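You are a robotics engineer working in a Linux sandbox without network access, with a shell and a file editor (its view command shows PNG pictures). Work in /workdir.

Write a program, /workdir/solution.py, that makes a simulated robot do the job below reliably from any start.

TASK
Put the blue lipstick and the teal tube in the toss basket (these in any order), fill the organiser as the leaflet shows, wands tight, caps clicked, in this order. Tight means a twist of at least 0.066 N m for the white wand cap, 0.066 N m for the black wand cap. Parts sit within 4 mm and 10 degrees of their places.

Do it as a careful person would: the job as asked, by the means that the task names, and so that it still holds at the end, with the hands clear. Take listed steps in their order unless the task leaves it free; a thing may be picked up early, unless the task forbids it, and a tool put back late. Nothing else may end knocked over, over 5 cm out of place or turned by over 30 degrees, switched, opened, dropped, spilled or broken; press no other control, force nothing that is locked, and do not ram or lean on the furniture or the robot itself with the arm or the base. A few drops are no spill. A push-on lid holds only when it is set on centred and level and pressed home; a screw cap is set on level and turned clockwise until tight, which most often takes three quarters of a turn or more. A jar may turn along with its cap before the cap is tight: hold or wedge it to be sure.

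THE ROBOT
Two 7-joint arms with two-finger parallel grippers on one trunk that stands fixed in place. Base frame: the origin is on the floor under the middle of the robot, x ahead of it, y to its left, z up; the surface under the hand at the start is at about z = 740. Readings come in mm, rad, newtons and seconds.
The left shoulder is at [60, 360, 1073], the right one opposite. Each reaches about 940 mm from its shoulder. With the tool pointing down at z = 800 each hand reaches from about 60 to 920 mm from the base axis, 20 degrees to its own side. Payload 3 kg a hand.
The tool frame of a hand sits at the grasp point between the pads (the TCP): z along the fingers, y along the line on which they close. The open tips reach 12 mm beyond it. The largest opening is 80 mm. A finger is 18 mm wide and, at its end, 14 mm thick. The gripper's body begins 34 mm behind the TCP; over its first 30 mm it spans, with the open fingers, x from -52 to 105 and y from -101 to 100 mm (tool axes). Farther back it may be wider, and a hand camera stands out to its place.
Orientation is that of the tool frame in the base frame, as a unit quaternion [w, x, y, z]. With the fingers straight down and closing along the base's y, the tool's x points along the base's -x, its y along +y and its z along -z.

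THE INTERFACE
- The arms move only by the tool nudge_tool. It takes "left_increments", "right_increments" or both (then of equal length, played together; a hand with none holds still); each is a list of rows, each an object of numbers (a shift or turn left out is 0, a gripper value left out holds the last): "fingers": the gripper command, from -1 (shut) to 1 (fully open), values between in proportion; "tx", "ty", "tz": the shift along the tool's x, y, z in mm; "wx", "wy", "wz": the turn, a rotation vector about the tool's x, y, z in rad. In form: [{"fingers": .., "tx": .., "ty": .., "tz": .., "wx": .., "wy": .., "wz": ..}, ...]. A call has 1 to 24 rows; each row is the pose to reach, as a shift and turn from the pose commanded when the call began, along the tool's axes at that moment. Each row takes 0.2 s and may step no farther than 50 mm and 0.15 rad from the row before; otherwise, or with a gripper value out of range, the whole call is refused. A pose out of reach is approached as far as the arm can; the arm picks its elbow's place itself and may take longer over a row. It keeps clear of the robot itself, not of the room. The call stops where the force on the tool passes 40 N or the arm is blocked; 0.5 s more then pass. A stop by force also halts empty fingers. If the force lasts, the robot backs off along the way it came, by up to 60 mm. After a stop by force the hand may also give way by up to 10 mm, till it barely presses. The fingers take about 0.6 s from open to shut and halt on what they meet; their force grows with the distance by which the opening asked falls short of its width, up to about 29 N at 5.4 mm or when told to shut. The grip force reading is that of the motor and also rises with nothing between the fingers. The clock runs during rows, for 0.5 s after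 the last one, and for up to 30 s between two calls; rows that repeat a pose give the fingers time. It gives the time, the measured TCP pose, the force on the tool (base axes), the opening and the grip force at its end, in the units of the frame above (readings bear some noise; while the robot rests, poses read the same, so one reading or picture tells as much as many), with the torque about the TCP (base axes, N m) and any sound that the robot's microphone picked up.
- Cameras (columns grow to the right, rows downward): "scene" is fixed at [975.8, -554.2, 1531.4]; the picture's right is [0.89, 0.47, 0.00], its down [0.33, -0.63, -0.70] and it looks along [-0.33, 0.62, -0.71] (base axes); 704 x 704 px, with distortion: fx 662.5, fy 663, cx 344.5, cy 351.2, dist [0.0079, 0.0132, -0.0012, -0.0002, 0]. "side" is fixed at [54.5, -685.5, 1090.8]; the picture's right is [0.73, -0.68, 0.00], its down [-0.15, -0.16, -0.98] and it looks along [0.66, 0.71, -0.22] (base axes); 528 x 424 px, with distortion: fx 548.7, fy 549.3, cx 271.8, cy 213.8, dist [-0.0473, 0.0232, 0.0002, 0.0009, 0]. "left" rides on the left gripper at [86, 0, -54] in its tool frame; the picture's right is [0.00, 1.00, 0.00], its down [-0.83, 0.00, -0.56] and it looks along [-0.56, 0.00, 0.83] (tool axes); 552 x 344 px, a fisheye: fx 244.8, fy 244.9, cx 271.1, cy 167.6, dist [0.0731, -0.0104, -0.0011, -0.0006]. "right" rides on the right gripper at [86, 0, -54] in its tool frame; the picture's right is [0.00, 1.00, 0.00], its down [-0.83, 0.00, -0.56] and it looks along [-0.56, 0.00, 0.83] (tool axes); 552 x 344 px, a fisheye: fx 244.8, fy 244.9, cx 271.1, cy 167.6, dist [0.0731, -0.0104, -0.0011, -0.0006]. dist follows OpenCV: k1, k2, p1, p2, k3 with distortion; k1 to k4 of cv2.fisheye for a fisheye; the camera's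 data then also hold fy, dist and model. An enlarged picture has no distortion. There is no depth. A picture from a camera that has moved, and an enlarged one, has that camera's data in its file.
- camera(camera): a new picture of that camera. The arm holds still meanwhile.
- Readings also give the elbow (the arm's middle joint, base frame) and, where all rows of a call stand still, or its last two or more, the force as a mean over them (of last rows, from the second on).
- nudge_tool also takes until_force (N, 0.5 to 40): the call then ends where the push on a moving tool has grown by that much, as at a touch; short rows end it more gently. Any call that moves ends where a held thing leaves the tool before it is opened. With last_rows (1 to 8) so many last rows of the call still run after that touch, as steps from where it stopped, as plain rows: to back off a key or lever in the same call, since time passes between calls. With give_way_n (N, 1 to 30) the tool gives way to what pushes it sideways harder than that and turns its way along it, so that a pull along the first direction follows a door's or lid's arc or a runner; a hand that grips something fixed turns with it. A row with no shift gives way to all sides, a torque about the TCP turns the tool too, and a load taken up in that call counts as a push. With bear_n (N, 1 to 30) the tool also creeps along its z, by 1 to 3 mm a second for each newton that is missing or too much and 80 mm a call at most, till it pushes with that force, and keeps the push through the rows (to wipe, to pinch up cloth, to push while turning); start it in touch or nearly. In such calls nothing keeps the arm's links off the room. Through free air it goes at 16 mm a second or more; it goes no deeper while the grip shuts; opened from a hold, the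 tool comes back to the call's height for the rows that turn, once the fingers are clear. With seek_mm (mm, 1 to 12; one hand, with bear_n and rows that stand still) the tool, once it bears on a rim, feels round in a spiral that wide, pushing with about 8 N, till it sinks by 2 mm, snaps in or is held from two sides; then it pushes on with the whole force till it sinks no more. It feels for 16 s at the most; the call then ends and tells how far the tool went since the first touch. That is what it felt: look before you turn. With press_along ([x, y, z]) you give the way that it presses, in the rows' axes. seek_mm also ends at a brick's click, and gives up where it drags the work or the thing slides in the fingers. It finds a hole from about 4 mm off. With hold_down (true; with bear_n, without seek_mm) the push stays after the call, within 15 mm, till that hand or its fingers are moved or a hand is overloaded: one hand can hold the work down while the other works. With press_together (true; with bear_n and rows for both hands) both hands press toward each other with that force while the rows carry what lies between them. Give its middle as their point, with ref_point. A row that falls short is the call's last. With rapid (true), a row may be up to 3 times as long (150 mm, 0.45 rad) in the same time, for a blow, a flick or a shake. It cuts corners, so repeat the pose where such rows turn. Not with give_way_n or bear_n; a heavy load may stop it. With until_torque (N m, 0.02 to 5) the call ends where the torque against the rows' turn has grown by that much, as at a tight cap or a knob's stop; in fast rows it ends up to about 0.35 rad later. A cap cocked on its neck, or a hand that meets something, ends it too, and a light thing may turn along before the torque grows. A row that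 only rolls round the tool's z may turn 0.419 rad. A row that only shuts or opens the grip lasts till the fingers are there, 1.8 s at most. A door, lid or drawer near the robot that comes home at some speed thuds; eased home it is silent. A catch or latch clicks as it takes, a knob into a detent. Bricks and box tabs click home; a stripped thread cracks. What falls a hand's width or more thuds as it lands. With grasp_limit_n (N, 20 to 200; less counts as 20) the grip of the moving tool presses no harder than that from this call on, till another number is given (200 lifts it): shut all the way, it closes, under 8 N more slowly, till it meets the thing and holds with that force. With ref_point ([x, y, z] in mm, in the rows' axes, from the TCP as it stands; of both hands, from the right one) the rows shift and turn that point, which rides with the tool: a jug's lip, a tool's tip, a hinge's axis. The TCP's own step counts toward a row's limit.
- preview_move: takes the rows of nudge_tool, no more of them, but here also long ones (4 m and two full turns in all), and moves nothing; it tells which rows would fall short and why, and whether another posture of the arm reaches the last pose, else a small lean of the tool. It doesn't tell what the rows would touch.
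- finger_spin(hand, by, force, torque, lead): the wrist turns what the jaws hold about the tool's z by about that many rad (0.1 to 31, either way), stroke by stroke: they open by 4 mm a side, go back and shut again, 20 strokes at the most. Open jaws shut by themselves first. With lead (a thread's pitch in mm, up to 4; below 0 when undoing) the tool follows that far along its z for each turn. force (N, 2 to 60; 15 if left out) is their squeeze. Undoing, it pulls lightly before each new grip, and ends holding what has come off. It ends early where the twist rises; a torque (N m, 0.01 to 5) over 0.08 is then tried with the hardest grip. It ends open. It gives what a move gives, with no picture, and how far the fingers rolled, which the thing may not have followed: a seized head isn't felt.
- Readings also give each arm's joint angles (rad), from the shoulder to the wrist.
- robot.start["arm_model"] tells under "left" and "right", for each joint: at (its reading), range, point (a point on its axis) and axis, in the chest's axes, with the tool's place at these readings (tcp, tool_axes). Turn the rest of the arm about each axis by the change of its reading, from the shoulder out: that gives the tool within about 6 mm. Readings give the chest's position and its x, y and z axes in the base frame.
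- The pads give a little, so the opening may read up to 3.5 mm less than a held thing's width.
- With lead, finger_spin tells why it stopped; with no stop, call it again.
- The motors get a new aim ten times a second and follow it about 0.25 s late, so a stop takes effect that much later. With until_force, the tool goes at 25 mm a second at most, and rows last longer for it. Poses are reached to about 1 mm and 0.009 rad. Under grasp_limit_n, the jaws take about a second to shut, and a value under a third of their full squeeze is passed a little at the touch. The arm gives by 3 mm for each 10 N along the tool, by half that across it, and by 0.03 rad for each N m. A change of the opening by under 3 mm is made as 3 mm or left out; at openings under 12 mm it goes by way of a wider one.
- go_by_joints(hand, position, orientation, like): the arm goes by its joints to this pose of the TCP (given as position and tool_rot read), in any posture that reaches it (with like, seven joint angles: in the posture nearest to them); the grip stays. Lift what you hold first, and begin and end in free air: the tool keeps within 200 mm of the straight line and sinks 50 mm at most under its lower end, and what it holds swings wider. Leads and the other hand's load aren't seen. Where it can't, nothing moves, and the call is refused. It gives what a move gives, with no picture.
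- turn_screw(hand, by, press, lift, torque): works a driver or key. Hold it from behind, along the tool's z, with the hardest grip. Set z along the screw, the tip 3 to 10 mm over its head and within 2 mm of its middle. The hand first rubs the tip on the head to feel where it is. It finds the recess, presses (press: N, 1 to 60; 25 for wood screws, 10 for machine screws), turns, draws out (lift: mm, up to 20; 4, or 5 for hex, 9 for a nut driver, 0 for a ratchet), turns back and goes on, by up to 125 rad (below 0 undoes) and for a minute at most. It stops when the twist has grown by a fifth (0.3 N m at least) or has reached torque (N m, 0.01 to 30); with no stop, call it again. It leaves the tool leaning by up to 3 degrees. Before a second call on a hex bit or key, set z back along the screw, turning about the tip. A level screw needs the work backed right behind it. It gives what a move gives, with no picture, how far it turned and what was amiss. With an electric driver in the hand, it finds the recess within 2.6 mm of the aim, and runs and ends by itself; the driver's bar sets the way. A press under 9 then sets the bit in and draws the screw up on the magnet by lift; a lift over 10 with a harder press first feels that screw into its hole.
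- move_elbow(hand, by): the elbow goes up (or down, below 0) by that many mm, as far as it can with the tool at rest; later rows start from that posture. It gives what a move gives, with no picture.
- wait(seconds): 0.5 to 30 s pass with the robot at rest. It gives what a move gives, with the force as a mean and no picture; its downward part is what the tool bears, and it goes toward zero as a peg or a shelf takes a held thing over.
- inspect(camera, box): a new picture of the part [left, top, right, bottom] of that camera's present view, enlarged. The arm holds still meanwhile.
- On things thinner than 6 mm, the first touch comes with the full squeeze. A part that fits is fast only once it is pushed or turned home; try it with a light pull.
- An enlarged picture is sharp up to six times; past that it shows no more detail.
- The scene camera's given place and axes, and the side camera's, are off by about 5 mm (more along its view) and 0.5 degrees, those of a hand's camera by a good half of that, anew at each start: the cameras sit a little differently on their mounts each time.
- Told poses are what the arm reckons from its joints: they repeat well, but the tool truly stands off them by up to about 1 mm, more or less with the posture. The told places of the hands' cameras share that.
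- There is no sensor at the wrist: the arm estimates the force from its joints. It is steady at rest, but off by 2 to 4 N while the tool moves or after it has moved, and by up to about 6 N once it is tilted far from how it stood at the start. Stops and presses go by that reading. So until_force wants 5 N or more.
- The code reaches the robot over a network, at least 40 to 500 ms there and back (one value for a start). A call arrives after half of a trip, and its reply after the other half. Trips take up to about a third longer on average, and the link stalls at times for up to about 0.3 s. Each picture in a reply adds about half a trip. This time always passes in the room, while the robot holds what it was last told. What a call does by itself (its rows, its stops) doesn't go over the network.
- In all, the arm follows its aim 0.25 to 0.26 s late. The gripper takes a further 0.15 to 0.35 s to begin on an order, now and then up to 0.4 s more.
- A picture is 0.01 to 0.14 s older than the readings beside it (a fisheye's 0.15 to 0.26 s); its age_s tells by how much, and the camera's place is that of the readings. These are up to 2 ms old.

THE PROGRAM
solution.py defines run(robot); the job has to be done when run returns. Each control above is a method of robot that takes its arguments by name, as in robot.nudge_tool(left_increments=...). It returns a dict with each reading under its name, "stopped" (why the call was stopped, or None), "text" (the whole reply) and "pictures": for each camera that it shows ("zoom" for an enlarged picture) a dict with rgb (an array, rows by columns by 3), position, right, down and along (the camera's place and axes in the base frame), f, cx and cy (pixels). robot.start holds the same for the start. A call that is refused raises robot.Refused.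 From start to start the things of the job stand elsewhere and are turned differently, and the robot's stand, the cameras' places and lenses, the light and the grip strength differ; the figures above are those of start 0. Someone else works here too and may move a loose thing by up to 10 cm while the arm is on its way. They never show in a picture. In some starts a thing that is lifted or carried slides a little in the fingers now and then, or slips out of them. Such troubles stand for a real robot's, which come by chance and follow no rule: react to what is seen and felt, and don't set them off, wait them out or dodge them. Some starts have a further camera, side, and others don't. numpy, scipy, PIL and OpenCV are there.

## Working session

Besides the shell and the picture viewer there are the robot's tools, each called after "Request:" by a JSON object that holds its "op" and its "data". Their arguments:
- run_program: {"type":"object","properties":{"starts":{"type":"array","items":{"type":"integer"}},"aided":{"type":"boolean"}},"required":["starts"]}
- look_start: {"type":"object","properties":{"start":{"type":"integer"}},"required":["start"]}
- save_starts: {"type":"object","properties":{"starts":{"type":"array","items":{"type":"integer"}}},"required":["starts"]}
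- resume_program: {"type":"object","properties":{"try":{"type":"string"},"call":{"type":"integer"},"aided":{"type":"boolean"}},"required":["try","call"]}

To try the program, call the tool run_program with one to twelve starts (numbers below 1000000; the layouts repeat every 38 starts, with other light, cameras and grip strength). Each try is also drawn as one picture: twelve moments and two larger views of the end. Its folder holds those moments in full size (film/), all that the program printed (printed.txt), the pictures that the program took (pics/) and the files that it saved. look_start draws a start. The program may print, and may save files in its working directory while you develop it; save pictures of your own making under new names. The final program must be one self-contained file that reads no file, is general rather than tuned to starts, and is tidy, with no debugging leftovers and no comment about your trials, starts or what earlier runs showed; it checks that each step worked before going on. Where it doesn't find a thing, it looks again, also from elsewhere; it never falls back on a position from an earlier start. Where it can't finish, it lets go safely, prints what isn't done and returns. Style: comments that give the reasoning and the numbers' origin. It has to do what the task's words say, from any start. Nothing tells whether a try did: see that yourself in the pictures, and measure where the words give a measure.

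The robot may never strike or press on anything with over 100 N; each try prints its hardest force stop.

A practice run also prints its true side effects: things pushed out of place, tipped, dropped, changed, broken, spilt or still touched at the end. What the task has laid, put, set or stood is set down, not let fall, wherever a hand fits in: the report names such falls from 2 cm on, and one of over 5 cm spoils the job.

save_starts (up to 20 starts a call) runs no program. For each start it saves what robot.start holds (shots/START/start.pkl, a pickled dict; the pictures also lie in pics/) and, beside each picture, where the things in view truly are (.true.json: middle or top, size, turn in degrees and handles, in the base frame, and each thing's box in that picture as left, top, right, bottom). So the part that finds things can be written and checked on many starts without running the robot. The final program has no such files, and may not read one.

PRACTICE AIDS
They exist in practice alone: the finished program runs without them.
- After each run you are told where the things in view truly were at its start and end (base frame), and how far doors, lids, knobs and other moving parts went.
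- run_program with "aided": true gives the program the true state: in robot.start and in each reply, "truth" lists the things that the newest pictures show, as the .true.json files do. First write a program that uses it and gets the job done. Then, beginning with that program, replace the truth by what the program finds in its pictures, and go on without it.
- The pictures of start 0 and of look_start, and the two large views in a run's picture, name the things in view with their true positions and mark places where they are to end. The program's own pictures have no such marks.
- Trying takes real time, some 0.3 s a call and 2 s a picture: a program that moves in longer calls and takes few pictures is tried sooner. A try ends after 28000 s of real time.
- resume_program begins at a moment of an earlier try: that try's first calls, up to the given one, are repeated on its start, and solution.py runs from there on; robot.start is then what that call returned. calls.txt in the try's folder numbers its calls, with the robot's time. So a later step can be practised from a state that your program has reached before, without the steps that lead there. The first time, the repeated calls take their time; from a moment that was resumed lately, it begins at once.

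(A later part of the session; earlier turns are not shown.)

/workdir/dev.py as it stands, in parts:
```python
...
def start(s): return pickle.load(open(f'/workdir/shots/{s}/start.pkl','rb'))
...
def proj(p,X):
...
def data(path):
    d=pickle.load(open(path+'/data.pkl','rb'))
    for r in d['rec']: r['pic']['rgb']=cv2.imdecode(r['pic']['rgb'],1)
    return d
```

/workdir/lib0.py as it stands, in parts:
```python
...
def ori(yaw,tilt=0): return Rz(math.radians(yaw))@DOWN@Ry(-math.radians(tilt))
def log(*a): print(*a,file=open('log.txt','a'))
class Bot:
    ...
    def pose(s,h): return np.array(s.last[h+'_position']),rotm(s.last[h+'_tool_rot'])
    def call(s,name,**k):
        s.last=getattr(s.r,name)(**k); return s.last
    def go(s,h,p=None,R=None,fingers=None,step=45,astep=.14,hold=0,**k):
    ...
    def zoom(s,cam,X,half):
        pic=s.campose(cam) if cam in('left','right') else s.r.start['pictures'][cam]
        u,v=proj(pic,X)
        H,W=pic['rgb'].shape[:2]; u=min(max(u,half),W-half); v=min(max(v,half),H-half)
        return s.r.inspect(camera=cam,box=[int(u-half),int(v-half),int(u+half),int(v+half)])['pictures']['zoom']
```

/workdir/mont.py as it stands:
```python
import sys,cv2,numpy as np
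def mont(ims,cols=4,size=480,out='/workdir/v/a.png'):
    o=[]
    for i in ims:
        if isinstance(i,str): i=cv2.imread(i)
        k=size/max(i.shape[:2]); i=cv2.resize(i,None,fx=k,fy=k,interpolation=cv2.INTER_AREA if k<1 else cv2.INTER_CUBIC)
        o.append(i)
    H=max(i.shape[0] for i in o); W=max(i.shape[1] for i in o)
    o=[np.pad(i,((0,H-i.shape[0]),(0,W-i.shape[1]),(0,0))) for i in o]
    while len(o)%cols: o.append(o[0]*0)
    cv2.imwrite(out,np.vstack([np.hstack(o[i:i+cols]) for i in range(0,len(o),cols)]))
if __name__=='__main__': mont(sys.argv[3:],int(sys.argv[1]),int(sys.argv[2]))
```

View /workdir/v/a.png

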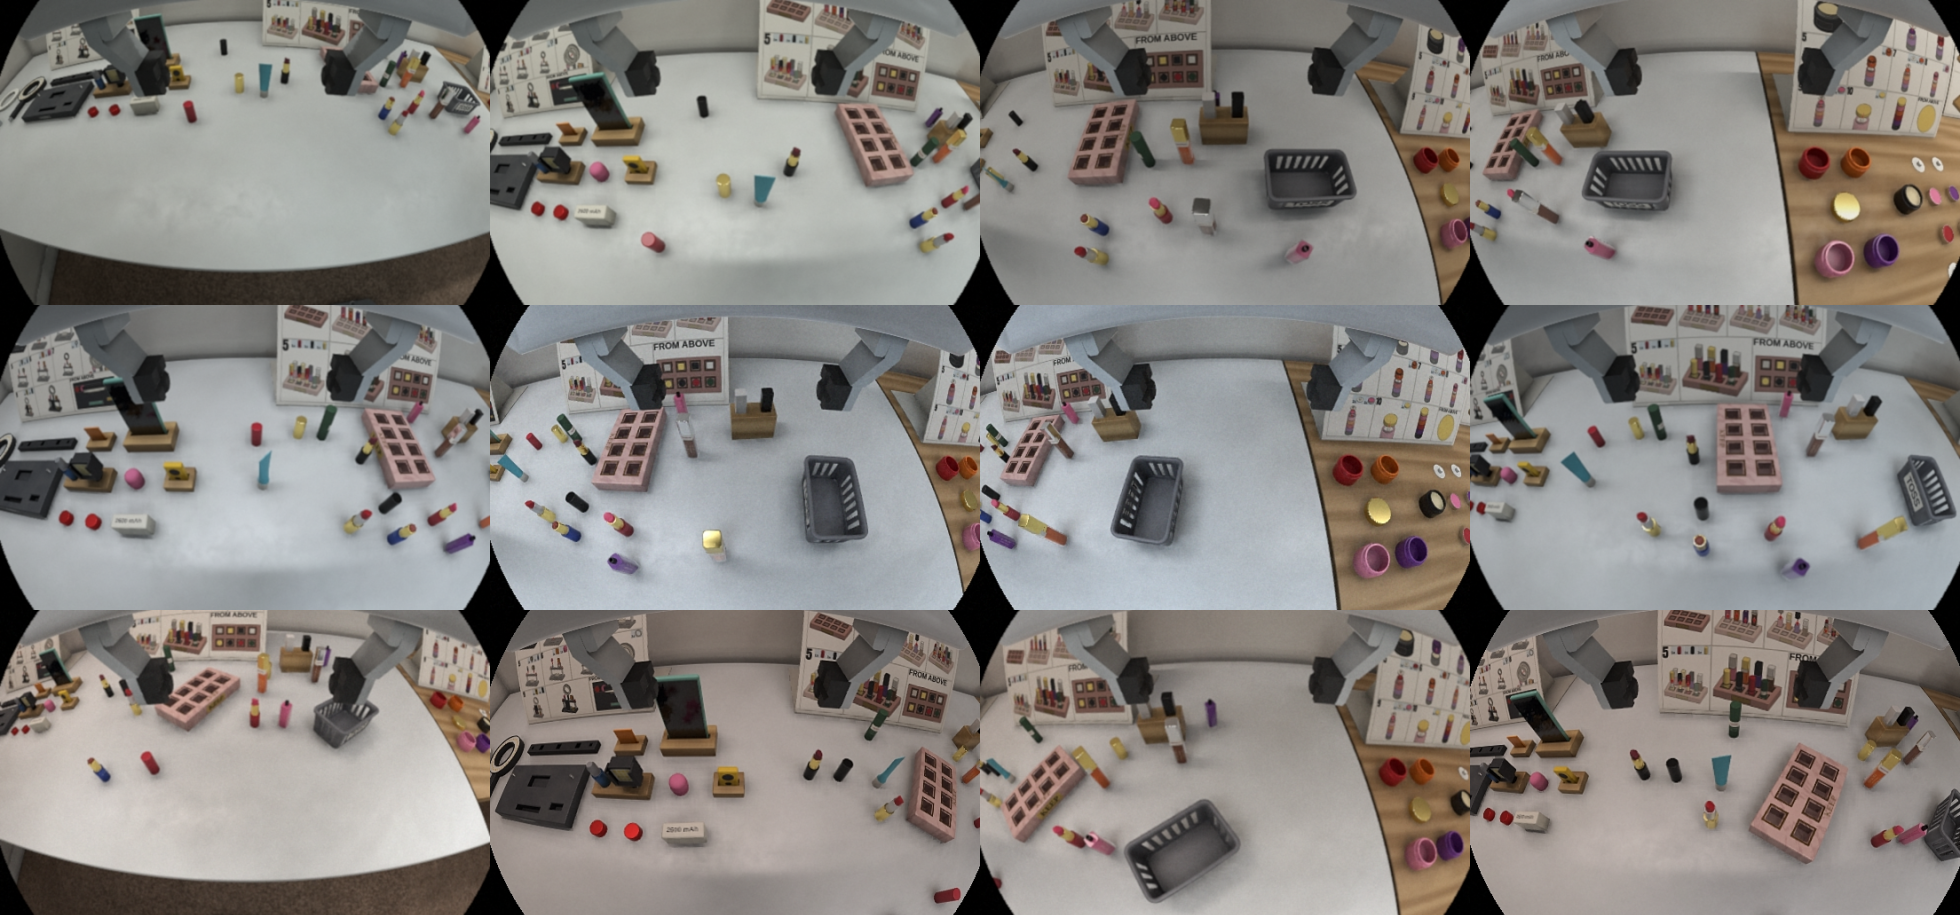

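```bash
mkdir -p /workdir/src; cd /workdir; cat > t_cal.py <<'E'
from dev import *
from scipy.optimize import least_squares
from scipy.spatial.transform import Rotation as Ro
def Rz(a): return Ro.from_euler('z',a).as_matrix()
def fix(p,m):
    A=np.array([p['right'],p['down'],p['along']]); q=dict(p)
    q['position']=p['position']+A.T@m[:3]; B=Ro.from_rotvec(m[3:]/1000).as_matrix()@A
    q['right'],q['down'],q['along']=B; return q
def frames(g):
    px,y0,y1,ho,hi=g
    P=[];N=[]
    for cx in(-1.5,-.5,.5,1.5):
        for cy in(y0,y1):
            for n in((1,0),(0,1),(-1,0),(0,-1)):
                n=np.array(n);t=np.array([-n[1],n[0]])
                for h,s in((ho,1),(hi,-1)):
                    for u in(-9,-4.5,0,4.5,9):
                        P.append([*(np.array([cx*px,cy])+h*n+u*t),30]);N.append([*(s*n),0])
    return np.array(P),np.array(N,float)
def sig(p):
    f=cv2.GaussianBlur(p['rgb'].astype(np.float32),(0,0),1.0)
    return (f[...,1]-f[...,2])/(f[...,1]+f[...,2]+20)
def search(p,s,X,N,r):
    uv=proj(p,X); T=np.cross(N,[0,0,1]); t=proj(p,X+.1*T)-uv; o=proj(p,X+.1*N)-uv
    n=np.stack([-t[:,1],t[:,0]],1); n/=np.linalg.norm(n,axis=1)[:,None]; n*=np.sign((n*o).sum(1))[:,None]
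    k=np.median(np.linalg.norm(t,axis=1))*10
    d=np.arange(-int(r*k)-2,int(r*k)+3,1.)
    Q=(uv[:,None]+d[None,:,None]*n[:,None]).astype(np.float32)
    v=cv2.remap(s,Q[...,0],Q[...,1],cv2.INTER_LINEAR,borderValue=np.nan)
    g=np.nan_to_num(v[:,:-2]-v[:,2:]); i=np.argmax(g[:,1:-1],1)+1; a,b,c=[g[np.arange(len(g)),i+j] for j in(-1,0,1)]
    off=d[i+1]+np.clip(.5*(a-c)/(a-2*b+c-1e-9),-.5,.5)
    return uv+off[:,None]*n,n,b>.035,k
def calib(recs,o,g=(40,-20,26,15,12.3),free=False):
    x=np.r_[np.zeros(6),o,g]; S=[sig(r['pic']) for r in recs]
    def pts(x):
        P,N=frames(x[9:]) if free else F; R=Rz(x[8]/1000); return P@R.T+[x[6],x[7],740],N@R.T
    F=frames(g)
    for rr in(7,3,1,.7):
        X,N=pts(x); obs=[search(fix(r['pic'],x[:6]),s,X,N,rr) for r,s in zip(recs,S)]
        def res(x,pri=True):
            X,N=pts(x); e=[(((proj(fix(r['pic'],x[:6]),X)-u)*n).sum(1)/k)[ok] for r,(u,n,ok,k) in zip(recs,obs)]
            return np.concatenate(e+[x[:3]/3,x[3:6]/5,(x[9:]-g)*np.array([100,100,1,1,1] if free else 100)]) if pri else e
        x=least_squares(res,x,loss='cauchy',f_scale=rr/4).x
    return x,[ (round(float(np.median(abs(e))),2),len(e)) for e in res(x,False)]
if __name__=='__main__':
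  np.set_printoptions(precision=2,suppress=True,linewidth=200); out={}
  for f in sorted(glob.glob('runs/011*')):
    d=data(f); t=d['T']['marble organiser']; o=np.r_[t['centre'][:2],np.radians(t['yaw'])*1000]
    for h in('left','right'):
        x,e=calib([r for r in d['rec'] if r['kind']=='calib' and r['hand']==h],o,free=True)
        print(f[-2:],h[0],x[:6],x[6:9]-o,x[11:],e); out[f,h]=x[:6]
  pickle.dump(out,open('mounts.pkl','wb'))
E
time python3 t_cal.py
```

```text
40 l [ 1.79 -1.33  2.63  6.08 -2.69 -0.13] [ 0.13 -0.19 -2.35] [26.   14.57 12.61] [(0.04, 320), (0.06, 320), (0.08, 320)]
40 r [-1.39 -0.27  4.71  1.2  -5.96 -0.11] [ 0.58  0.29 -2.29] [25.95 14.74 12.5 ] [(0.07, 320), (0.05, 320), (0.07, 320)]
43 l [-0.23  0.06  0.29  6.25 -1.56 -0.36] [1.25 0.52 4.22] [25.98 14.69 12.55] [(0.05, 320), (0.05, 320), (0.04, 320)]
43 r [-0.54 -1.05 -1.08  4.99  0.74  0.35] [-0.54  2.09  5.21] [25.98 14.69 12.55] [(0.06, 320), (0.07, 320), (0.06, 320)]
45 l [ -6.17  -7.3   -0.26  23.7  -15.48   0.02] [0.47 0.03 8.73] [25.79 14.53 12.57] [(0.24, 320), (0.13, 320), (0.12, 320)]
45 r [ 1.58 -1.34  4.42  1.24 -4.21  0.36] [-1.91 -0.36  5.  ] [26.16 14.54 12.54] [(0.11, 278), (0.14, 320), (0.11, 282)]
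46 l [  0.14  -0.81  -3.33  -3.02 -11.69  -0.04] [ 0.18  1.18 11.58] [26.01 14.56 12.67] [(0.05, 320), (0.06, 320), (0.07, 320)]
46 r [ 0.63  0.1  -7.08 -3.81  3.17  0.11] [-0.   -0.67  0.94] [26.08 14.53 12.69] [(0.08, 318), (0.08, 320), (0.09, 314)]
54 l [ -2.26   4.51   0.86 -12.28  -8.05  -0.01] [-0.72 -0.67  3.3 ] [26.12 14.56 12.72] [(0.12, 320), (0.1, 320), (0.11, 320)]
54 r [ 0.2   3.62 -1.45  0.07 -0.03 -4.91] [ 0.46 -1.5  -7.96] [25.93 14.64 12.54] [(0.09, 270), (0.1, 320), (0.1, 290)]
60 l [-0.67 -2.36  6.85 -0.15  7.08  0.13] [-0.17  0.75 -3.62] [26.02 14.7  12.54] [(0.05, 320), (0.07, 320), (0.04, 320)]
60 r [-0.58  0.13  6.19  3.63 -1.7  -0.32] [-0.99  0.02 -4.16] [26.03 14.6  12.62] [(0.08, 320), (0.04, 320), (0.05, 320)]
62 l [-0.42 -0.16  5.34  1.76 -2.85 -0.25] [-0.53 -0.58  4.1 ] [26.01 14.72 12.52] [(0.04, 320), (0.24, 320), (0.05, 320)]
62 r [-3.63 -1.99  4.21 11.39 -7.62 -0.1 ] [ 1.82 -1.82  3.09] [24.57 14.07 12.28] [(0.12, 320), (0.05, 320), (0.21, 316)]
66 l [  14.51   -3.81   10.88    5.33  103.02 -141.46] [ -15.08  -14.25 -170.17] [23.76 13.93 12.  ] [(0.04, 320), (0.04, 320), (0.07, 320)]
66 r [-0.31 -3.06 10.63 -4.15 10.31 -0.02] [-4.05 -1.83  1.24] [24.15 13.93 12.16] [(0.06, 320), (0.04, 182), (0.06, 320)]
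67 l [ 1.56  0.61 -3.53 -0.2   0.87  0.63] [ 0.66  0.05 -7.69] [26.   14.59 12.62] [(0.06, 320), (0.06, 320), (0.03, 320)]
67 r [-2.64  3.45 -1.38  1.78 -2.08 -0.14] [ 0.27  1.   -6.28] [26.02 14.57 12.64] [(0.04, 320), (0.04, 320), (0.05, 320)]
71 l [ -3.3   -0.01   1.32   2.74   0.25 -12.85] [ -1.26  -0.23 -15.7 ] [26.01 14.75 12.5 ] [(0.09, 320), (0.06, 320), (0.08, 320)]
71 r [ -0.89  -2.16   2.3    1.98 -10.59  -0.12] [-1.09 -0.32  0.56] [26.04 14.6  12.61] [(0.06, 320), (0.04, 320), (0.14, 320)]
72 l [ 3.13 -1.61 -0.93 -1.07  2.67  0.09] [-0.69  0.02  0.91] [25.97 14.63 12.59] [(0.04, 320), (0.06, 320), (0.05, 320)]
72 r [ 1.59 -0.64  2.66  7.52  3.31  0.19] [-0.33 -1.22 -3.43] [25.95 14.76 12.48] [(0.06, 320), (0.11, 320), (0.06, 320)]
74 l [ 0.91  0.04  2.02  6.6  -0.27 -0.11] [-0.23  0.04  8.25] [26.04 14.55 12.67] [(0.11, 320), (0.06, 320), (0.07, 320)]
74 r [-0.02  0.04 -4.52  9.35  5.56  0.22] [-1.03 -0.19  8.62] [26.01 14.63 12.59] [(0.12, 320), (0.05, 320), (0.05, 320)]
real	0m40.720s
user	1m14.211s
sys	0m0.203s
```

```bash
cd /workdir; cat > t_cal2.py <<'E'
from t_cal import *
F=frames((40,-20,26,14.65,12.55))
gx,gy=np.meshgrid(np.arange(-80,81.),np.arange(-40,47.))
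dd=np.maximum(abs((gx+80)%40-20),np.minimum(abs(gy+20),abs(gy-26)))
TM=cv2.GaussianBlur(((dd>12.2)&(dd<15.1)).astype(np.float32),(0,0),1)
def perview(p,o):
    s=sig(p); best=(-1,)
    u,v=np.meshgrid(np.arange(-96,97.),np.arange(-56,63.))
    for da in(-4,-2,0,2,4):
      for k in(.95,.975,1,1.025,1.05):
        R=Rz(o[2]/1000+np.radians(da))*k; X=np.stack([u,v,0*u],-1)@R.T+[o[0],o[1],770]
        q=proj(p,X).astype(np.float32); m=cv2.matchTemplate(cv2.remap(np.clip(s,-.05,.25),q[...,0],q[...,1],cv2.INTER_LINEAR),TM,cv2.TM_CCOEFF_NORMED)
        _,val,_,(i,j)=cv2.minMaxLoc(m)
        if val>best[0]: best=(val,R,R@[i-16,j-16,0]+[o[0],o[1],770])
    _,R,c=best; X=(F[0]-[0,0,30])@R.T+c; N=F[1]@R.T; m=np.zeros(6)
    for rr in(2,1,.6):
        u,n,ok,k=search(fix(p,m),s,X,N,rr)
        f=lambda m:np.r_[(((proj(fix(p,m),X)-u)*n).sum(1)/k)[ok],m/200]
        m=least_squares(f,m,loss='cauchy',f_scale=rr/4).x
    ok[ok]&=abs(f(m)[:-6])<.3
    return u,n,ok,k,best[0]
np.set_printoptions(precision=2,suppress=True,linewidth=200); out={}
for f in sorted(glob.glob('runs/011*')):
    d=data(f); t=d['T']['marble organiser']; o=np.r_[t['centre'][:2],np.radians(t['yaw'])*1000]
    for h in('left','right'):
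        recs=[r for r in d['rec'] if r['kind']=='calib' and r['hand']==h]
        obs=[perview(r['pic'],o) for r in recs]
        def res(x,pri=True):
            X=F[0]@Rz(x[8]/1000).T+[x[6],x[7],740]
            e=[(((proj(fix(r['pic'],x[:6]),X)-u)*n).sum(1)/k)[ok] for r,(u,n,ok,k,_) in zip(recs,obs)]
            return np.concatenate(e+[x[:3]/6,x[3:6]/10]) if pri else e
        x=least_squares(res,np.r_[np.zeros(6),o]).x
        print(f[-2:],h[0],x[:6],x[6:9]-o,[(round(float(e.std()),2),len(e),round(b[4],2)) for e,b in zip(res(x,False),obs)]); out[f,h]=x[:6]
pickle.dump(out,open('mounts.pkl','wb'))
E
export OMP_NUM_THREADS=1 OPENBLAS_NUM_THREADS=1; time python3 t_cal2.py
```

```text
40 l [ 1.91 -1.28  2.64  5.9  -2.02 -0.81] [ 0.13 -0.19 -3.42] [(0.08, 320, 0.87), (0.08, 320, 0.87), (0.12, 320, 0.85)]
40 r [-1.05 -0.36  4.66  1.58 -3.86 -2.62] [ 0.61  0.29 -5.6 ] [(0.14, 320, 0.86), (0.11, 320, 0.88), (0.14, 320, 0.86)]
43 l [-0.2   0.12  0.33  5.99 -1.3  -0.91] [1.23 0.51 3.55] [(0.07, 320, 0.88), (0.09, 320, 0.86), (0.06, 320, 0.87)]
43 r [-0.56 -1.11 -1.05  5.17  0.52  0.82] [-0.57  2.14  5.66] [(0.11, 320, 0.85), (0.11, 320, 0.85), (0.11, 320, 0.83)]
45 l [-3.99 -7.41 -0.54 24.23 -5.68 -3.46] [ 0.51 -0.37  1.28] [(0.36, 320, 0.86), (0.31, 320, 0.84), (0.34, 320, 0.85)]
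45 r [ 1.01 -0.89  3.68 -0.13 -7.22  3.48] [-2.12  0.5   9.05] [(0.22, 277, 0.73), (0.29, 319, 0.84), (0.25, 271, 0.77)]
46 l [ 0.82 -0.82 -3.33 -2.95 -7.64 -5.3 ] [0.19 1.18 5.11] [(0.1, 320, 0.81), (0.1, 320, 0.79), (0.11, 320, 0.8)]
46 r [ 0.85  0.1  -7.03 -3.81  3.43  1.49] [-0.19 -0.49  3.54] [(0.14, 280, 0.84), (0.17, 279, 0.86), (0.13, 293, 0.82)]
54 l [ -1.49   4.28   1.14 -12.03  -4.75  -2.05] [-0.91 -0.74 -0.33] [(0.22, 290, 0.87), (0.21, 310, 0.85), (0.2, 309, 0.85)]
54 r [ 0.38  3.66 -1.63  0.3  -0.02 -3.01] [ 0.39 -1.05 -4.93] [(0.2, 270, 0.76), (0.23, 320, 0.86), (0.2, 286, 0.79)]
60 l [-1.09 -2.36  6.89 -0.16  4.41  3.82] [-0.16  0.76  0.73] [(0.11, 320, 0.88), (0.11, 320, 0.87), (0.07, 320, 0.89)]
60 r [-0.53  0.12  6.19  3.68 -1.31 -0.91] [-0.97  0.03 -4.75] [(0.11, 320, 0.85), (0.06, 320, 0.84), (0.09, 320, 0.85)]
62 l [-0.42 -0.1   5.25  1.5  -2.52 -1.36] [-0.52 -0.6   4.88] [(0.14, 320, 0.88), (0.24, 320, 0.83), (0.15, 320, 0.85)]
62 r [-3.14 -2.07 -3.87 18.54 -3.68 -3.7 ] [ 1.78 -1.32 -2.37] [(0.41, 283, 0.83), (0.21, 320, 0.87), (0.32, 320, 0.85)]
66 l [ 0.82 -6.66 -0.07 21.06 11.38 -7.63] [-1.33 -2.12 -7.02] [(0.39, 320, 0.87), (0.41, 320, 0.85), (0.36, 320, 0.83)]
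66 r [ -3.17  -6.44   2.87  15.43   3.54 -10.53] [  1.18  -1.53 -10.71] [(0.52, 277, 0.81), (0.47, 311, 0.88), (0.42, 314, 0.87)]
67 l [ 1.5   0.61 -3.53 -0.25  0.51  1.11] [ 0.67  0.06 -7.12] [(0.08, 320, 0.86), (0.08, 320, 0.83), (0.06, 320, 0.84)]
67 r [-2.62  3.44 -1.35  1.74 -1.64 -1.15] [ 0.33  0.87 -7.58] [(0.08, 319, 0.85), (0.07, 320, 0.84), (0.08, 318, 0.85)]
71 l [-3.85  0.03  1.47  2.53 -3.72 -5.73] [-1.27 -0.27 -7.28] [(0.16, 320, 0.88), (0.12, 320, 0.88), (0.14, 320, 0.9)]
71 r [-0.23 -2.04  2.36  1.4  -6.75 -4.63] [-0.95 -0.52 -5.87] [(0.13, 320, 0.86), (0.1, 320, 0.87), (0.17, 320, 0.83)]
72 l [ 2.96 -1.65 -0.94 -0.93  1.67  1.28] [-0.7   0.01  2.38] [(0.07, 320, 0.89), (0.08, 320, 0.87), (0.08, 320, 0.88)]
72 r [ 1.11 -0.79  2.74  8.11  1.1   0.87] [-0.37 -1.24 -1.07] [(0.14, 319, 0.9), (0.18, 320, 0.88), (0.14, 317, 0.89)]
74 l [0.99 0.14 2.26 5.81 0.1  0.37] [-0.24  0.03  8.64] [(0.19, 320, 0.84), (0.1, 318, 0.84), (0.17, 315, 0.85)]
74 r [-0.4   0.05 -4.39  9.11  3.21  3.37] [-1.03 -0.2  12.67] [(0.14, 320, 0.85), (0.1, 320, 0.85), (0.1, 320, 0.85)]
real	0m7.673s
user	0m7.378s
sys	0m0.143s
```

```bash
cd /workdir; for f in runs/011*; do python3 - $f <<'E'
import sys,numpy as np
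from dev import *
L=[l.split() for l in open(sys.argv[1]+'/calls.txt')]
t=[float(l[1]) for l in L]
d=data(sys.argv[1])
from scipy.spatial.transform import Rotation as Ro
e=[]
for r in d['rec']:
    if r['kind']=='calib':
        p,R=r['pose']; q=r['pic']; A=np.array([q['right'],q['down'],q['along']])
        e.append(np.r_[R.T@(q['position']-p), (A@R)[2]*1000])
print(sys.argv[1][-2:],'%.2f'%np.mean([t[i]-t[i-1] for i in range(1,len(L)) if L[i][3]=='inspect']),[r['pic']['age_s'] for r in d['rec'] if r['kind']=='calib'],np.mean(e,0).round(1),np.ptp(e,axis=0).round(1))
E
done; grep -A2 -m3 -n '930' runs/011_start66/log.txt | cut -c1-150
```

```text
40 0.08 [0.215, 0.219, 0.214, 0.191, 0.171, 0.198] [ 8.630e+01 -2.000e-01 -5.390e+01 -5.634e+02 -4.000e-01  8.262e+02] [1.1 0.8 1.2 2.8 4.  1.8]
43 0.36 [0.21, 0.228, 0.226, 0.187, 0.184, 0.171] [ 8.560e+01  3.000e-01 -5.370e+01 -5.630e+02 -6.000e-01  8.265e+02] [2.1 1.9 1.8 2.8 9.8 1.9]
45 0.07 [0.185, 0.199, 0.205, 0.19, 0.164, 0.161] [ 8.670e+01  1.000e-01 -5.400e+01 -5.622e+02 -6.000e-01  8.270e+02] [1.5 1.5 1.5 2.3 3.4 1.6]
46 0.10 [0.256, 0.231, 0.245, 0.231, 0.253, 0.247] [ 8.650e+01  4.000e-01 -5.410e+01 -5.623e+02 -6.000e-01  8.269e+02] [1.5 1.  1.2 3.9 2.6 2.7]
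54 0.19 [0.195, 0.179, 0.179, 0.22, 0.223, 0.207] [ 8.690e+01 -2.000e-01 -5.380e+01 -5.615e+02 -1.000e+00  8.275e+02] [2.2 1.2 1.5 1.7 4.  1.1]
60 0.32 [0.198, 0.2, 0.215, 0.199, 0.18, 0.189] [ 8.660e+01  1.000e-01 -5.400e+01 -5.629e+02  3.000e-01  8.265e+02] [1.3 2.3 1.3 2.  6.5 1.4]
62 0.05 [0.199, 0.202, 0.195, 0.219, 0.218, 0.211] [ 8.620e+01 -2.000e-01 -5.400e+01 -5.621e+02  1.000e-01  8.270e+02] [1.1 0.7 0.9 2.5 3.7 1.7]
66 0.07 [0.169, 0.185, 0.158, 0.237, 0.253, 0.241] [ 8.620e+01 -4.000e-01 -5.400e+01 -5.623e+02  7.000e-01  8.269e+02] [0.9 0.4 1.3 2.  3.4 1.3]
67 0.26 [0.188, 0.181, 0.182, 0.25, 0.236, 0.23] [ 8.600e+01  3.000e-01 -5.400e+01 -5.621e+02 -8.000e-01  8.270e+02] [1.1 0.9 1.1 2.1 5.  1.4]
71 0.12 [0.226, 0.245, 0.244, 0.197, 0.185, 0.179] [ 8.670e+01 -0.000e+00 -5.410e+01 -5.624e+02 -3.000e-01  8.269e+02] [0.8 2.1 1.6 3.7 4.4 2.4]
72 0.35 [0.192, 0.203, 0.213, 0.184, 0.175, 0.165] [ 8.650e+01 -2.000e-01 -5.380e+01 -5.619e+02  7.000e-01  8.272e+02] [ 0.7  2.   1.6  3.2 10.1  2.2]
74 0.24 [0.197, 0.203, 0.195, 0.163, 0.166, 0.168] [ 8.660e+01  2.000e-01 -5.400e+01 -5.632e+02  2.000e-01  8.263e+02] [ 1.2  2.2  1.2  4.8 11.   3.2]
10:right -> [716.8 -41.5 930. ] err [-0.3 -0.1  0.2] [-0.9  4.4  1. ] F [0.9, -1.5, -0.9] [0.17, -0.13, -0.02] gap 80.0 0.0 t 23.2 []
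11-right -> [716.8 -41.5 980. ] err [ 0.1 -0.2  0.2] [ 0.4 -1.9  2.5] F [0.3, -0.6, -2.6] [0.03, 0.05, -0.15] gap 80.0 0.0 t 25.4 []
12:right -> [716.8 -41.5 930. ] err [-0.1 -0.3  0.3] [3.  2.6 2.1] F [-0.5, 0.2, -0.2] [0.02, -0.08, 0.04] gap 80.0 0.0 t 27.5 []
13-right -> [620. -35. 885.] err [ 0.2 -0.5 -0.1] [ 0.3 -2.  -5.9] F [0.4, 0.5, -1.4] [0.18, 0.05, 0.05] gap 80.0 0.0 t 29.8 []
14-right -> [ 792. -180.  885.] err [-0.6 -0.4  0. ] [ 4.4  3.6 -4.7] F [0.1, 0.9, -0.4] [0.04, -0.1, -0.04] gap 80.0 0.0 t 31.5 []
--
17:left -> [723.5  55.6 930. ] err [ 0.3 -0.4 -0.2] [ 6.9  2.  -1. ] F [-0.9, 1.6, -1.6] [-0.2, 0.06, 0.2] gap 80.0 0.0 t 39.3 []
18-left -> [723.5  55.6 980. ] err [ 1.3 -0.7  0.3] [-2.4 -1.5  0.8] F [0.0, -0.5, -1.6] [0.08, 0.17, 0.08] gap 80.0 0.0 t 41.5 []
19-left -> [723.5  55.6 930. ] err [ 0.3 -0.2  0. ] [ 0.   0.  -1.6] F [-0.6, 1.6, -1.7] [0.03, 0.12, -0.12] gap 80.0 0.0 t 44.3 []
```

```bash
cd /workdir; cat > solution.py <<'E'
import sys; sys.path.insert(0,'/workdir')
from lib0 import *
def run(robot):
    b=Bot(robot); h='left'
    T={t['name']:t for t in robot.start['truth']}
    def st():
        for i in range(3):
            b.call('wait',seconds=0.5); pm,Rm=b.pose(h); p,R=b.cmd[h]
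            log('     wait',(pm-p).round(1),(Ro.from_matrix(Rm@R.T).as_rotvec()*1000).round(1),b.last['left_mean force'])
    def tr(*n): log('    ',[(t['centre'],t['yaw'],t['tilt'],t['foot_top_z']) for t in b.last['truth'] if t['name'] in n])
    b.go('right',[400,-450,1000])
    b.go(h,[600,300,950],ori(60)); st()
    b.go(h,[650,200,900],ori(-20),hold=2); st()
    b.go(h,[650.7,200,900],hold=2); st()
    o=T['marble organiser']; M=Rz(math.radians(o['yaw'])); c=(np.array(o['centre'])+M@[-60,-20,0])[:2]
    n='gold satin lipstick'; xy=T[n]['centre'][:2]
    b.go(h,[*xy,880],ori(0),fingers=-0.2)
    b.go(h,[*xy,794],step=20,hold=2)
    b.go(h,fingers=-1,hold=1,grasp_limit_n=20); tr(n)
    b.zoom(h,np.array([*xy,780]),90)
    b.go(h,[*xy,900],step=25)
    b.go(h,[*c,900],ori(o['yaw']+90))
    b.go(h,[*c,830],step=20,hold=2); tr(n)
    b.zoom(h,np.array([*c,790]),80)
    b.go(h,[*c,800],step=5,until_force=6); tr(n)
    b.go(h,fingers=-0.45,hold=1)
    b.go(h,[*c,900],step=25); tr(n)
    m='gold lipstick cap'; xy=T[m]['centre'][:2]
    b.go(h,[*xy,880],ori(0),fingers=-0.2)
    b.go(h,[*xy,778],step=20,hold=2)
    b.go(h,fingers=-1,hold=1,grasp_limit_n=200); tr(m)
    b.go(h,[*xy,900],step=25)
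    b.go(h,[*c,900],ori(o['yaw']+90))
    b.go(h,[*c,862],step=20,hold=2); tr(n,m)
    b.zoom(h,np.array([*c,820]),80)
    b.go(h,[*c,812],step=5,until_force=6); tr(n,m)
    b.go(h,[*c,812],step=2,until_force=10); tr(n,m)
    b.go(h,[*c,810],step=2,until_force=20); tr(n,m)
    b.go(h,fingers=-0.35,hold=1)
    b.go(h,[*c,900],step=25); tr(n,m)
    b.zoom(h,np.array([*c,800]),60)
E
```

```text
(no output)
```

Request:
{"op": "run_program", "data": {"starts": [4], "aided": true}}

```text
start 4: the program ran to its end; ended at 61 s after 37 calls; force stops 0; side effects: none; picture: runs/012_start4/film.png
truly, at the start (base frame, mm): blue lipstick middle [430.0, 259.0, 770.0], turned 55.0 degrees; toss basket top [549.0, -241.0, 742.0], turned -140.0 degrees; teal tube middle [696.0, 194.0, 781.0], turned -67.0 degrees; marble organiser middle [668.0, 19.0, 755.0], turned -94.0 degrees; gold satin lipstick middle [606.0, 394.0, 774.0], turned 158.0 degrees; black satin lipstick middle [528.0, 71.0, 774.0], turned -22.0 degrees; red satin lipstick middle [736.0, -141.0, 774.0], turned -75.0 degrees; green satin lipstick middle [690.0, 298.0, 778.0], turned -96.0 degrees; pink lip cream middle [560.0, -80.0, 773.0], turned -161.0 degrees; orange lip cream middle [691.0, -148.0, 789.0], turned -123.0 degrees; purple lip cream middle [786.0, -212.0, 773.0], turned 89.0 degrees; brown lip cream middle [715.0, -198.0, 789.0], turned -96.0 degrees; gold lipstick cap middle [808.0, 393.0, 762.0], turned -176.0 degrees; black lipstick cap middle [804.0, 7.0, 762.0], turned 45.0 degrees; red lipstick cap middle [775.0, 295.0, 762.0], turned -77.0 degrees; white wand cap middle [791.0, -87.0, 795.0], turned -82.0 degrees
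truly, at the end (base frame, mm): blue lipstick middle [430.0, 259.0, 770.0], turned 55.0 degrees; toss basket top [549.0, -241.0, 742.0], turned -140.0 degrees; teal tube middle [696.0, 194.0, 781.0], turned -67.0 degrees; marble organiser middle [668.0, 19.0, 755.0], turned -94.0 degrees; gold satin lipstick middle [653.0, 81.0, 784.0], turned 153.0 degrees; black satin lipstick middle [528.0, 71.0, 774.0], turned -22.0 degrees; red satin lipstick middle [736.0, -141.0, 774.0], turned -75.0 degrees; green satin lipstick middle [690.0, 298.0, 778.0], turned -96.0 degrees; pink lip cream middle [560.0, -80.0, 773.0], turned -161.0 degrees; orange lip cream middle [691.0, -148.0, 789.0], turned -123.0 degrees; purple lip cream middle [786.0, -212.0, 773.0], turned 89.0 degrees; brown lip cream middle [715.0, -198.0, 789.0], turned -96.0 degrees; gold lipstick cap middle [653.0, 81.0, 804.0], turned 179.0 degrees; black lipstick cap middle [804.0, 7.0, 762.0], turned 45.0 degrees; red lipstick cap middle [775.0, 295.0, 762.0], turned -77.0 degrees; white wand cap middle [791.0, -87.0, 795.0], turned -82.0 degrees
```

```bash
cd /workdir; D=$(ls -d runs/* | tail -1); cat $D/log.txt | sed 's/stopped in row.*got/STOP/' | cut -c1-260; python3 -c "
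from mont import *
import glob
mont([cv2.imread(f)[::-1,::-1].copy() for f in sorted(glob.glob('$D/pics/*zoom.png'))],4,480)"
```

```text
right -> [ 400. -450. 1000.] err [-1.3  0.   0.6] [ 2. -2. -2.] F [-0.1, 1.5, 1.0] [0.02, 0.07, -0.01] gap 79.9 0.1 t 2.0 []
left -> [600. 300. 950.] err [ 0.2 -0.7 -0.1] [0.7 2.7 0. ] F [0.7, 2.8, 1.0] [-0.31, 0.16, 0.0] gap 79.9 0.1 t 4.2 []
     wait [ 0.3 -0.5  0. ] [-0.3  4.5 -2.7] [0.69, 2.84, 1.12]
     wait [ 0.3 -0.6  0. ] [-0.3  4.5 -2.7] [0.69, 2.82, 1.13]
     wait [ 0.3 -0.6  0. ] [-0.3  4.5 -2.7] [0.69, 2.82, 1.15]
left -> [650. 200. 900.] err [-0.3 -0.6  0.4] [2.7 3.6 1.3] F [0.1, 1.2, 0.0] [-0.15, 0.13, 0.02] gap 79.9 0.1 t 10.8 []
     wait [-0.3 -0.5  0.4] [2.7 3.6 1.3] [0.05, 1.25, -0.05]
     wait [-0.3 -0.5  0.4] [2.7 3.6 1.3] [0.05, 1.27, -0.06]
     wait [-0.3 -0.5  0.4] [2.7 3.6 1.3] [0.04, 1.28, -0.08]
left -> [650.7 200.  900. ] err [ 0.  -0.4  0.2] [2.7 3.6 3.3] F [-0.1, 1.3, 0.0] [-0.1, 0.14, -0.07] gap 79.9 0.1 t 15.5 []
     wait [ 0.  -0.4  0.3] [2.7 3.6 3.3] [-0.13, 1.35, -0.01]
     wait [ 0.  -0.4  0.3] [2.7 3.6 3.3] [-0.12, 1.34, -0.01]
     wait [ 0.  -0.4  0.3] [2.7 3.6 3.3] [-0.11, 1.36, 0.0]
left -> [606. 394. 880.] err [-0.1 -0.8 -0.2] [-2.  4.  0.] F [2.4, 2.1, 1.3] [-0.31, 0.35, 0.02] gap 32.1 0.1 t 20.9 []
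left -> [606. 394. 794.] err [-0.1 -1.  -0.2] [-2.  4.  0.] F [0.4, 0.5, 1.2] [0.05, 0.13, -0.15] gap 32.1 0.1 t 23.0 []
left -> [606. 394. 794.] err [-0.1 -0.9 -0.1] [-2.  4.  0.] F [0.3, 0.4, 1.3] [0.05, 0.13, -0.15] gap 14.3 19.4 t 25.7 []
     [([606.0, 394.0, 774.0], 158.0, 0, [740.0, 808.0])]
left -> [606. 394. 900.] err [-0.6 -0.7 -0.8] [0. 6. 0.] F [1.6, 0.7, -0.2] [-0.18, 0.19, -0.07] gap 14.3 19.0 t 27.6 []
left -> [652.2  80.2 900. ] err [-0.1 -0.1  0.3] [ 0.1  4.  -0.2] F [1.5, 2.8, 0.7] [-0.38, 0.17, 0.0] gap 14.3 19.8 t 29.9 []
left -> [652.2  80.2 830. ] err [-0.2 -0.6 -0.4] [-1.8  6.1 -0.2] F [0.1, 1.6, 2.3] [-0.2, 0.0, 0.02] gap 14.3 19.6 t 31.7 []
     [([652.0, 80.0, 810.0], 153.0, 0, [776.0, 844.0])]
left -> [652.2  80.2 800. ] err [ 0.1 -0.3  4. ] [-1.8  6.1 -0.2] F [0.1, 0.1, 1.1] [0.05, 0.1, 0.11] gap 14.3 19.5 t 34.1 ["STOP"]
     [([653.0, 81.0, 784.0], 153.0, 0, [750.0, 818.0])]
left -> [652.3  79.9 804. ] err [ 0.1 -0.4  0. ] [-0.1 -2.   0. ] F [0.1, 0.3, 0.8] [0.14, 0.08, 0.07] gap 22.4 0.0 t 35.5 []
left -> [652.2  80.2 900. ] err [-0.9 -0.4  0.5] [-0.2 -6.   0. ] F [3.0, 1.4, 0.9] [-0.3, 0.42, -0.14] gap 22.4 0.0 t 37.0 []
     [([652.0, 80.0, 784.0], 153.0, 0, [750.0, 818.0])]
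left -> [808. 393. 880.] err [-0.8  0.   1.5] [-6. -4.  0.] F [0.2, 0.0, 0.1] [-0.01, 0.05, 0.06] gap 32.4 0.0 t 39.3 []
left -> [808. 393. 778.] err [-0.3 -0.6  1.1] [-2. -4.  0.] F [0.3, 0.9, -0.3] [-0.14, 0.17, -0.05] gap 32.4 0.1 t 41.5 []
left -> [808. 393. 778.] err [-0.4 -0.6  1.2] [-2. -4.  0.] F [0.1, 1.0, 0.0] [-0.17, 0.18, -0.03] gap 18.9 40.0 t 43.0 []
     [([808.0, 393.0, 762.0], -176.0, 0, [740.0, 784.0])]
left -> [808. 393. 900.] err [-0.9 -1.   0.1] [-2. -4.  0.] F [0.4, 1.4, -0.3] [-0.21, 0.12, 0.06] gap 18.9 40.0 t 44.6 []
left -> [652.2  80.2 900. ] err [-0.8 -1.   0.1] [-0.1 -4.  -4.2] F [1.5, 1.0, 0.3] [-0.17, 0.12, 0.01] gap 18.9 40.2 t 47.0 []
left -> [652.2  80.2 862. ] err [-0.1 -0.4 -0.2] [-0.1 -4.  -4.2] F [2.0, 1.9, 0.9] [-0.23, 0.28, 0.02] gap 18.9 40.0 t 48.5 []
     [([652.0, 80.0, 784.0], 153.0, 0, [750.0, 818.0]), ([653.0, 81.0, 845.0], 180.0, 1, [822.0, 867.0])]
left -> [652.2  80.2 812. ] err [ 0.1 -0.3 31.8] [-0.1 -2.  -4.2] F [1.5, 2.2, 1.8] [-0.26, 0.11, -0.1] gap 18.9 39.8 t 50.5 ["STOP"]
     [([652.0, 80.0, 784.0], 153.0, 0, [750.0, 818.0]), ([653.0, 81.0, 827.0], 180.0, 1, [805.0, 849.0])]
left -> [652.2  80.2 812. ] err [ 0.4 -1.5 31.3] [-4.1 -3.9 -0. ] F [1.0, 2.4, 0.2] [-0.19, 0.16, -0.05] gap 18.9 39.7 t 52.1 ["STOP"]
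     [([653.0, 80.0, 784.0], 153.0, 0, [750.0, 818.0]), ([653.0, 79.0, 826.0], 179.0, 0, [804.0, 848.0])]
left -> [652.2  80.2 810. ] err [ 0.9  0.1 11. ] [-2.1 -3.9  0. ] F [-0.3, 2.2, 19.1] [-0.08, 0.44, 0.02] gap 18.9 40.1 t 56.1 ['heard: snap']
     [([653.0, 81.0, 784.0], 153.0, 1, [750.0, 818.0]), ([654.0, 81.0, 804.0], 179.0, 1, [782.0, 826.0])]
left -> [652.2  80.2 810. ] err [ 0.8  0.2 11.3] [-2.1 -3.9  0. ] F [1.7, 1.2, 0.7] [-0.03, 0.43, -0.1] gap 25.9 0.0 t 58.9 []
left -> [652.2  80.2 900. ] err [-0.5  0.9 -0.1] [6.2 5.8 0. ] F [0.7, 1.1, 0.1] [-0.2, 0.08, 0.03] gap 25.9 0.0 t 60.3 []
     [([653.0, 81.0, 784.0], 153.0, 0, [750.0, 818.0]), ([653.0, 81.0, 804.0], 179.0, 0, [782.0, 826.0])]
```

View /workdir/v/a.png

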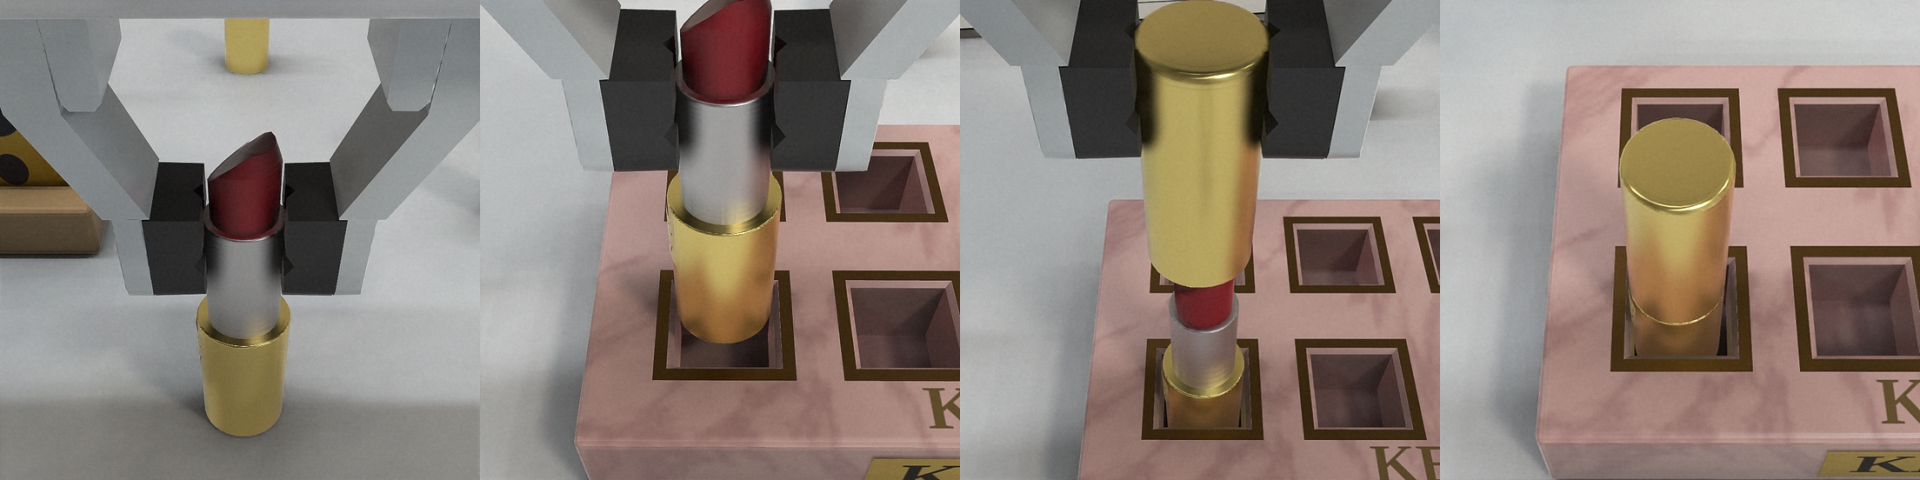

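```bash
cd /workdir; cat > t_col.py <<'E'
from t_cal import *
import collections
M=pickle.load(open('mounts.pkl','rb'))
PARTS={'blue lipstick':[('blue',3,28),('gold',36,50)],'teal tube':[('white',2,10),('teal',22,70)],'gold satin lipstick':[('gold',3,28),('silver',36,50),('bul1',57,62)],
'black satin lipstick':[('black',3,28),('gold',36,50),('bul2',57,62)],'red satin lipstick':[('red',3,28),('gold',36,50),('bul3',57,62)],'green satin lipstick':[('green',4,70)],
'pink lip cream':[('pink',8,50)],'purple lip cream':[('purple',8,50)],'orange lip cream':[('orange',8,46),('gold',66,94)],'brown lip cream':[('brown',8,46),('silver',66,94)],
'gold lipstick cap':[('gold',4,40)],'black lipstick cap':[('black',4,40)],'red lipstick cap':[('red',4,40)],'white wand cap':[('white',62,94),('wood',15,45)]}
S=collections.defaultdict(list)
def feat(rgb,w):
    c=np.log(rgb/w*150+10.); return np.stack([c.mean(-1)-np.log(160),c[...,0]-c[...,1],c[...,2]-c[...,1]],-1)
for f in sorted(glob.glob('runs/011*')):
    d=data(f); T=d['T']; W=[]
    for r in d['rec']:
        if r['kind']!='survey': continue
        p=fix(r['pic'],M[f,r['hand']]*(0 if f[-2:] in('66',) else 1)); im=p['rgb'].astype(np.float32)
        def samp(X):
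            q=proj(p,X).astype(np.float32).reshape(-1,1,2); ok=(q[:,0,0]>50)&(q[:,0,0]<500)&(q[:,0,1]>3)&(q[:,0,1]<228)
            return cv2.remap(im,q[...,0],q[...,1],cv2.INTER_LINEAR)[:,0][ok]
        g=np.stack(np.meshgrid(np.arange(400,880,15.),np.arange(-350,500,15.),[740.]),-1).reshape(-1,3)
        t=samp(g); w=np.median(t,0); W.append(w.round().astype(int).tolist())
        S['table']+=list(feat(t[::20],w))
        for n,parts in PARTS.items():
            c=np.array(T[n]['centre']); dv=p['position']-c; hd=np.linalg.norm(dv[:2])
            if hd<120 or hd>500: continue
            for k,z0,z1 in parts:
                X=np.array([[*(c[:2]+dv[:2]/hd*(9 if k!='wood' else 18)),740+z] for z in np.linspace(z0,z1,4)])
                S[k]+=list(feat(samp(X),w))
        o=T['marble organiser']; R=Rz(np.radians(o['yaw']))
        S['marble']+=list(feat(samp(np.array([[x,3,15] for x in(-70,-30,0,30,70)])@R.T+o['centre']),w))
        S['hole']+=list(feat(samp(np.array([[x,26,15] for x in(-60,-20,20,60)])@R.T+o['centre']),w))
        o=T['toss basket']; R=Rz(np.radians(o['yaw']))
        S['basket']+=list(feat(samp(np.array([[x,0,0] for x in(-30,0,30)])@R.T+o['top']),w))
    if f[-1] in '05': print(W)
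np.set_printoptions(precision=2,suppress=True,linewidth=200)
for k,v in S.items():
    v=np.array(v); print('%-7s'%k,len(v),'med',np.median(v,0),'p10',np.percentile(v,10,axis=0),'p90',np.percentile(v,90,axis=0))
im=np.full((900,1800,3),255,np.uint8); rng=np.random.default_rng(1)
for k,v in S.items():
    v=np.array(v); col=tuple(int(x) for x in rng.integers(0,220,3))
    for j,(a,b) in enumerate(((1,2),(1,0))):
        P=np.stack([350+900*j+v[:,a]*330,(380 if j==0 else 150)-v[:,b]*380],1).astype(int)
        for q in P: cv2.circle(im,tuple(q),2,col,-1)
        cv2.putText(im,k,tuple(np.median(P,0).astype(int)),0,.6,(0,0,0),2)
cv2.imwrite('v/a.png',im)
E
python3 t_col.py
```

```text
[[231, 228, 224], [218, 202, 194], [196, 191, 188], [191, 177, 169], [179, 165, 158], [204, 199, 196], [193, 179, 172], [222, 219, 215]]
[[168, 173, 169], [175, 175, 171], [173, 175, 170], [142, 140, 138], [154, 154, 152], [154, 156, 152], [160, 161, 159], [170, 174, 170]]
[[186, 181, 170], [159, 161, 154], [168, 162, 152], [156, 156, 150], [150, 149, 144], [161, 157, 148], [152, 154, 152], [164, 159, 151]]
table   4204 med [-0. -0.  0.] p10 [-0.51 -0.02 -0.03] p90 [0.1  0.11 0.02]
white   254 med [-0.45  0.02 -0.03] p10 [-0.59 -0.   -0.05] p90 [-0.2   0.04 -0.01]
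teal    128 med [-0.6  -0.47  0.08] p10 [-0.66 -0.52  0.05] p90 [-0.47 -0.31  0.1 ]
gold    946 med [-0.33  0.1  -0.46] p10 [-0.53  0.08 -0.5 ] p90 [-0.22  0.13 -0.32]
silver  294 med [-0.26  0.02 -0.02] p10 [-0.4  -0.01 -0.12] p90 [-0.03  0.07  0.  ]
bul1    156 med [-0.88  0.61  0.02] p10 [-1.17  0.1  -0.01] p90 [-0.35  0.97  0.08]
black   330 med [-1.59  0.01 -0.02] p10 [-1.82 -0.03 -0.09] p90 [-1.24  0.05  0.02]
bul2    136 med [-1.09  0.39 -0.26] p10 [-1.27  0.14 -0.42] p90 [-0.41  0.57  0.05]
red     388 med [-1.05  0.78  0.07] p10 [-1.27  0.44 -0.  ] p90 [-0.82  0.89  0.11]
bul3    119 med [-0.64  0.6  -0.06] p10 [-0.83  0.19 -0.37] p90 [-0.32  0.89  0.24]
purple  150 med [-0.78  0.25  0.38] p10 [-0.98  0.09 -0.  ] p90 [-0.57  0.41  0.57]
marble  228 med [-0.1   0.18 -0.03] p10 [-0.17  0.16 -0.04] p90 [-0.    0.21 -0.02]
hole    178 med [-1.21  0.27 -0.04] p10 [-1.38  0.21 -0.07] p90 [-0.99  0.31 -0.02]
basket  128 med [-0.7   0.    0.03] p10 [-0.85 -0.02 -0.02] p90 [-0.43  0.03  0.05]
wood    144 med [-0.62  0.18 -0.31] p10 [-0.83  0.11 -0.36] p90 [-0.36  0.21 -0.26]
blue    185 med [-1.04 -0.16  0.51] p10 [-1.23 -0.21  0.3 ] p90 [-0.84 -0.05  0.58]
green   129 med [-1.22 -0.21 -0.19] p10 [-1.45 -0.26 -0.23] p90 [-1.01 -0.09 -0.11]
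pink    175 med [-0.51  0.49  0.19] p10 [-0.67  0.29  0.1 ] p90 [-0.35  0.64  0.27]
orange  158 med [-0.67  0.47 -0.26] p10 [-0.83  0.24 -0.45] p90 [-0.52  0.62 -0.09]
brown   147 med [-0.84  0.21 -0.08] p10 [-1.03  0.11 -0.15] p90 [-0.6   0.29 -0.04]
```

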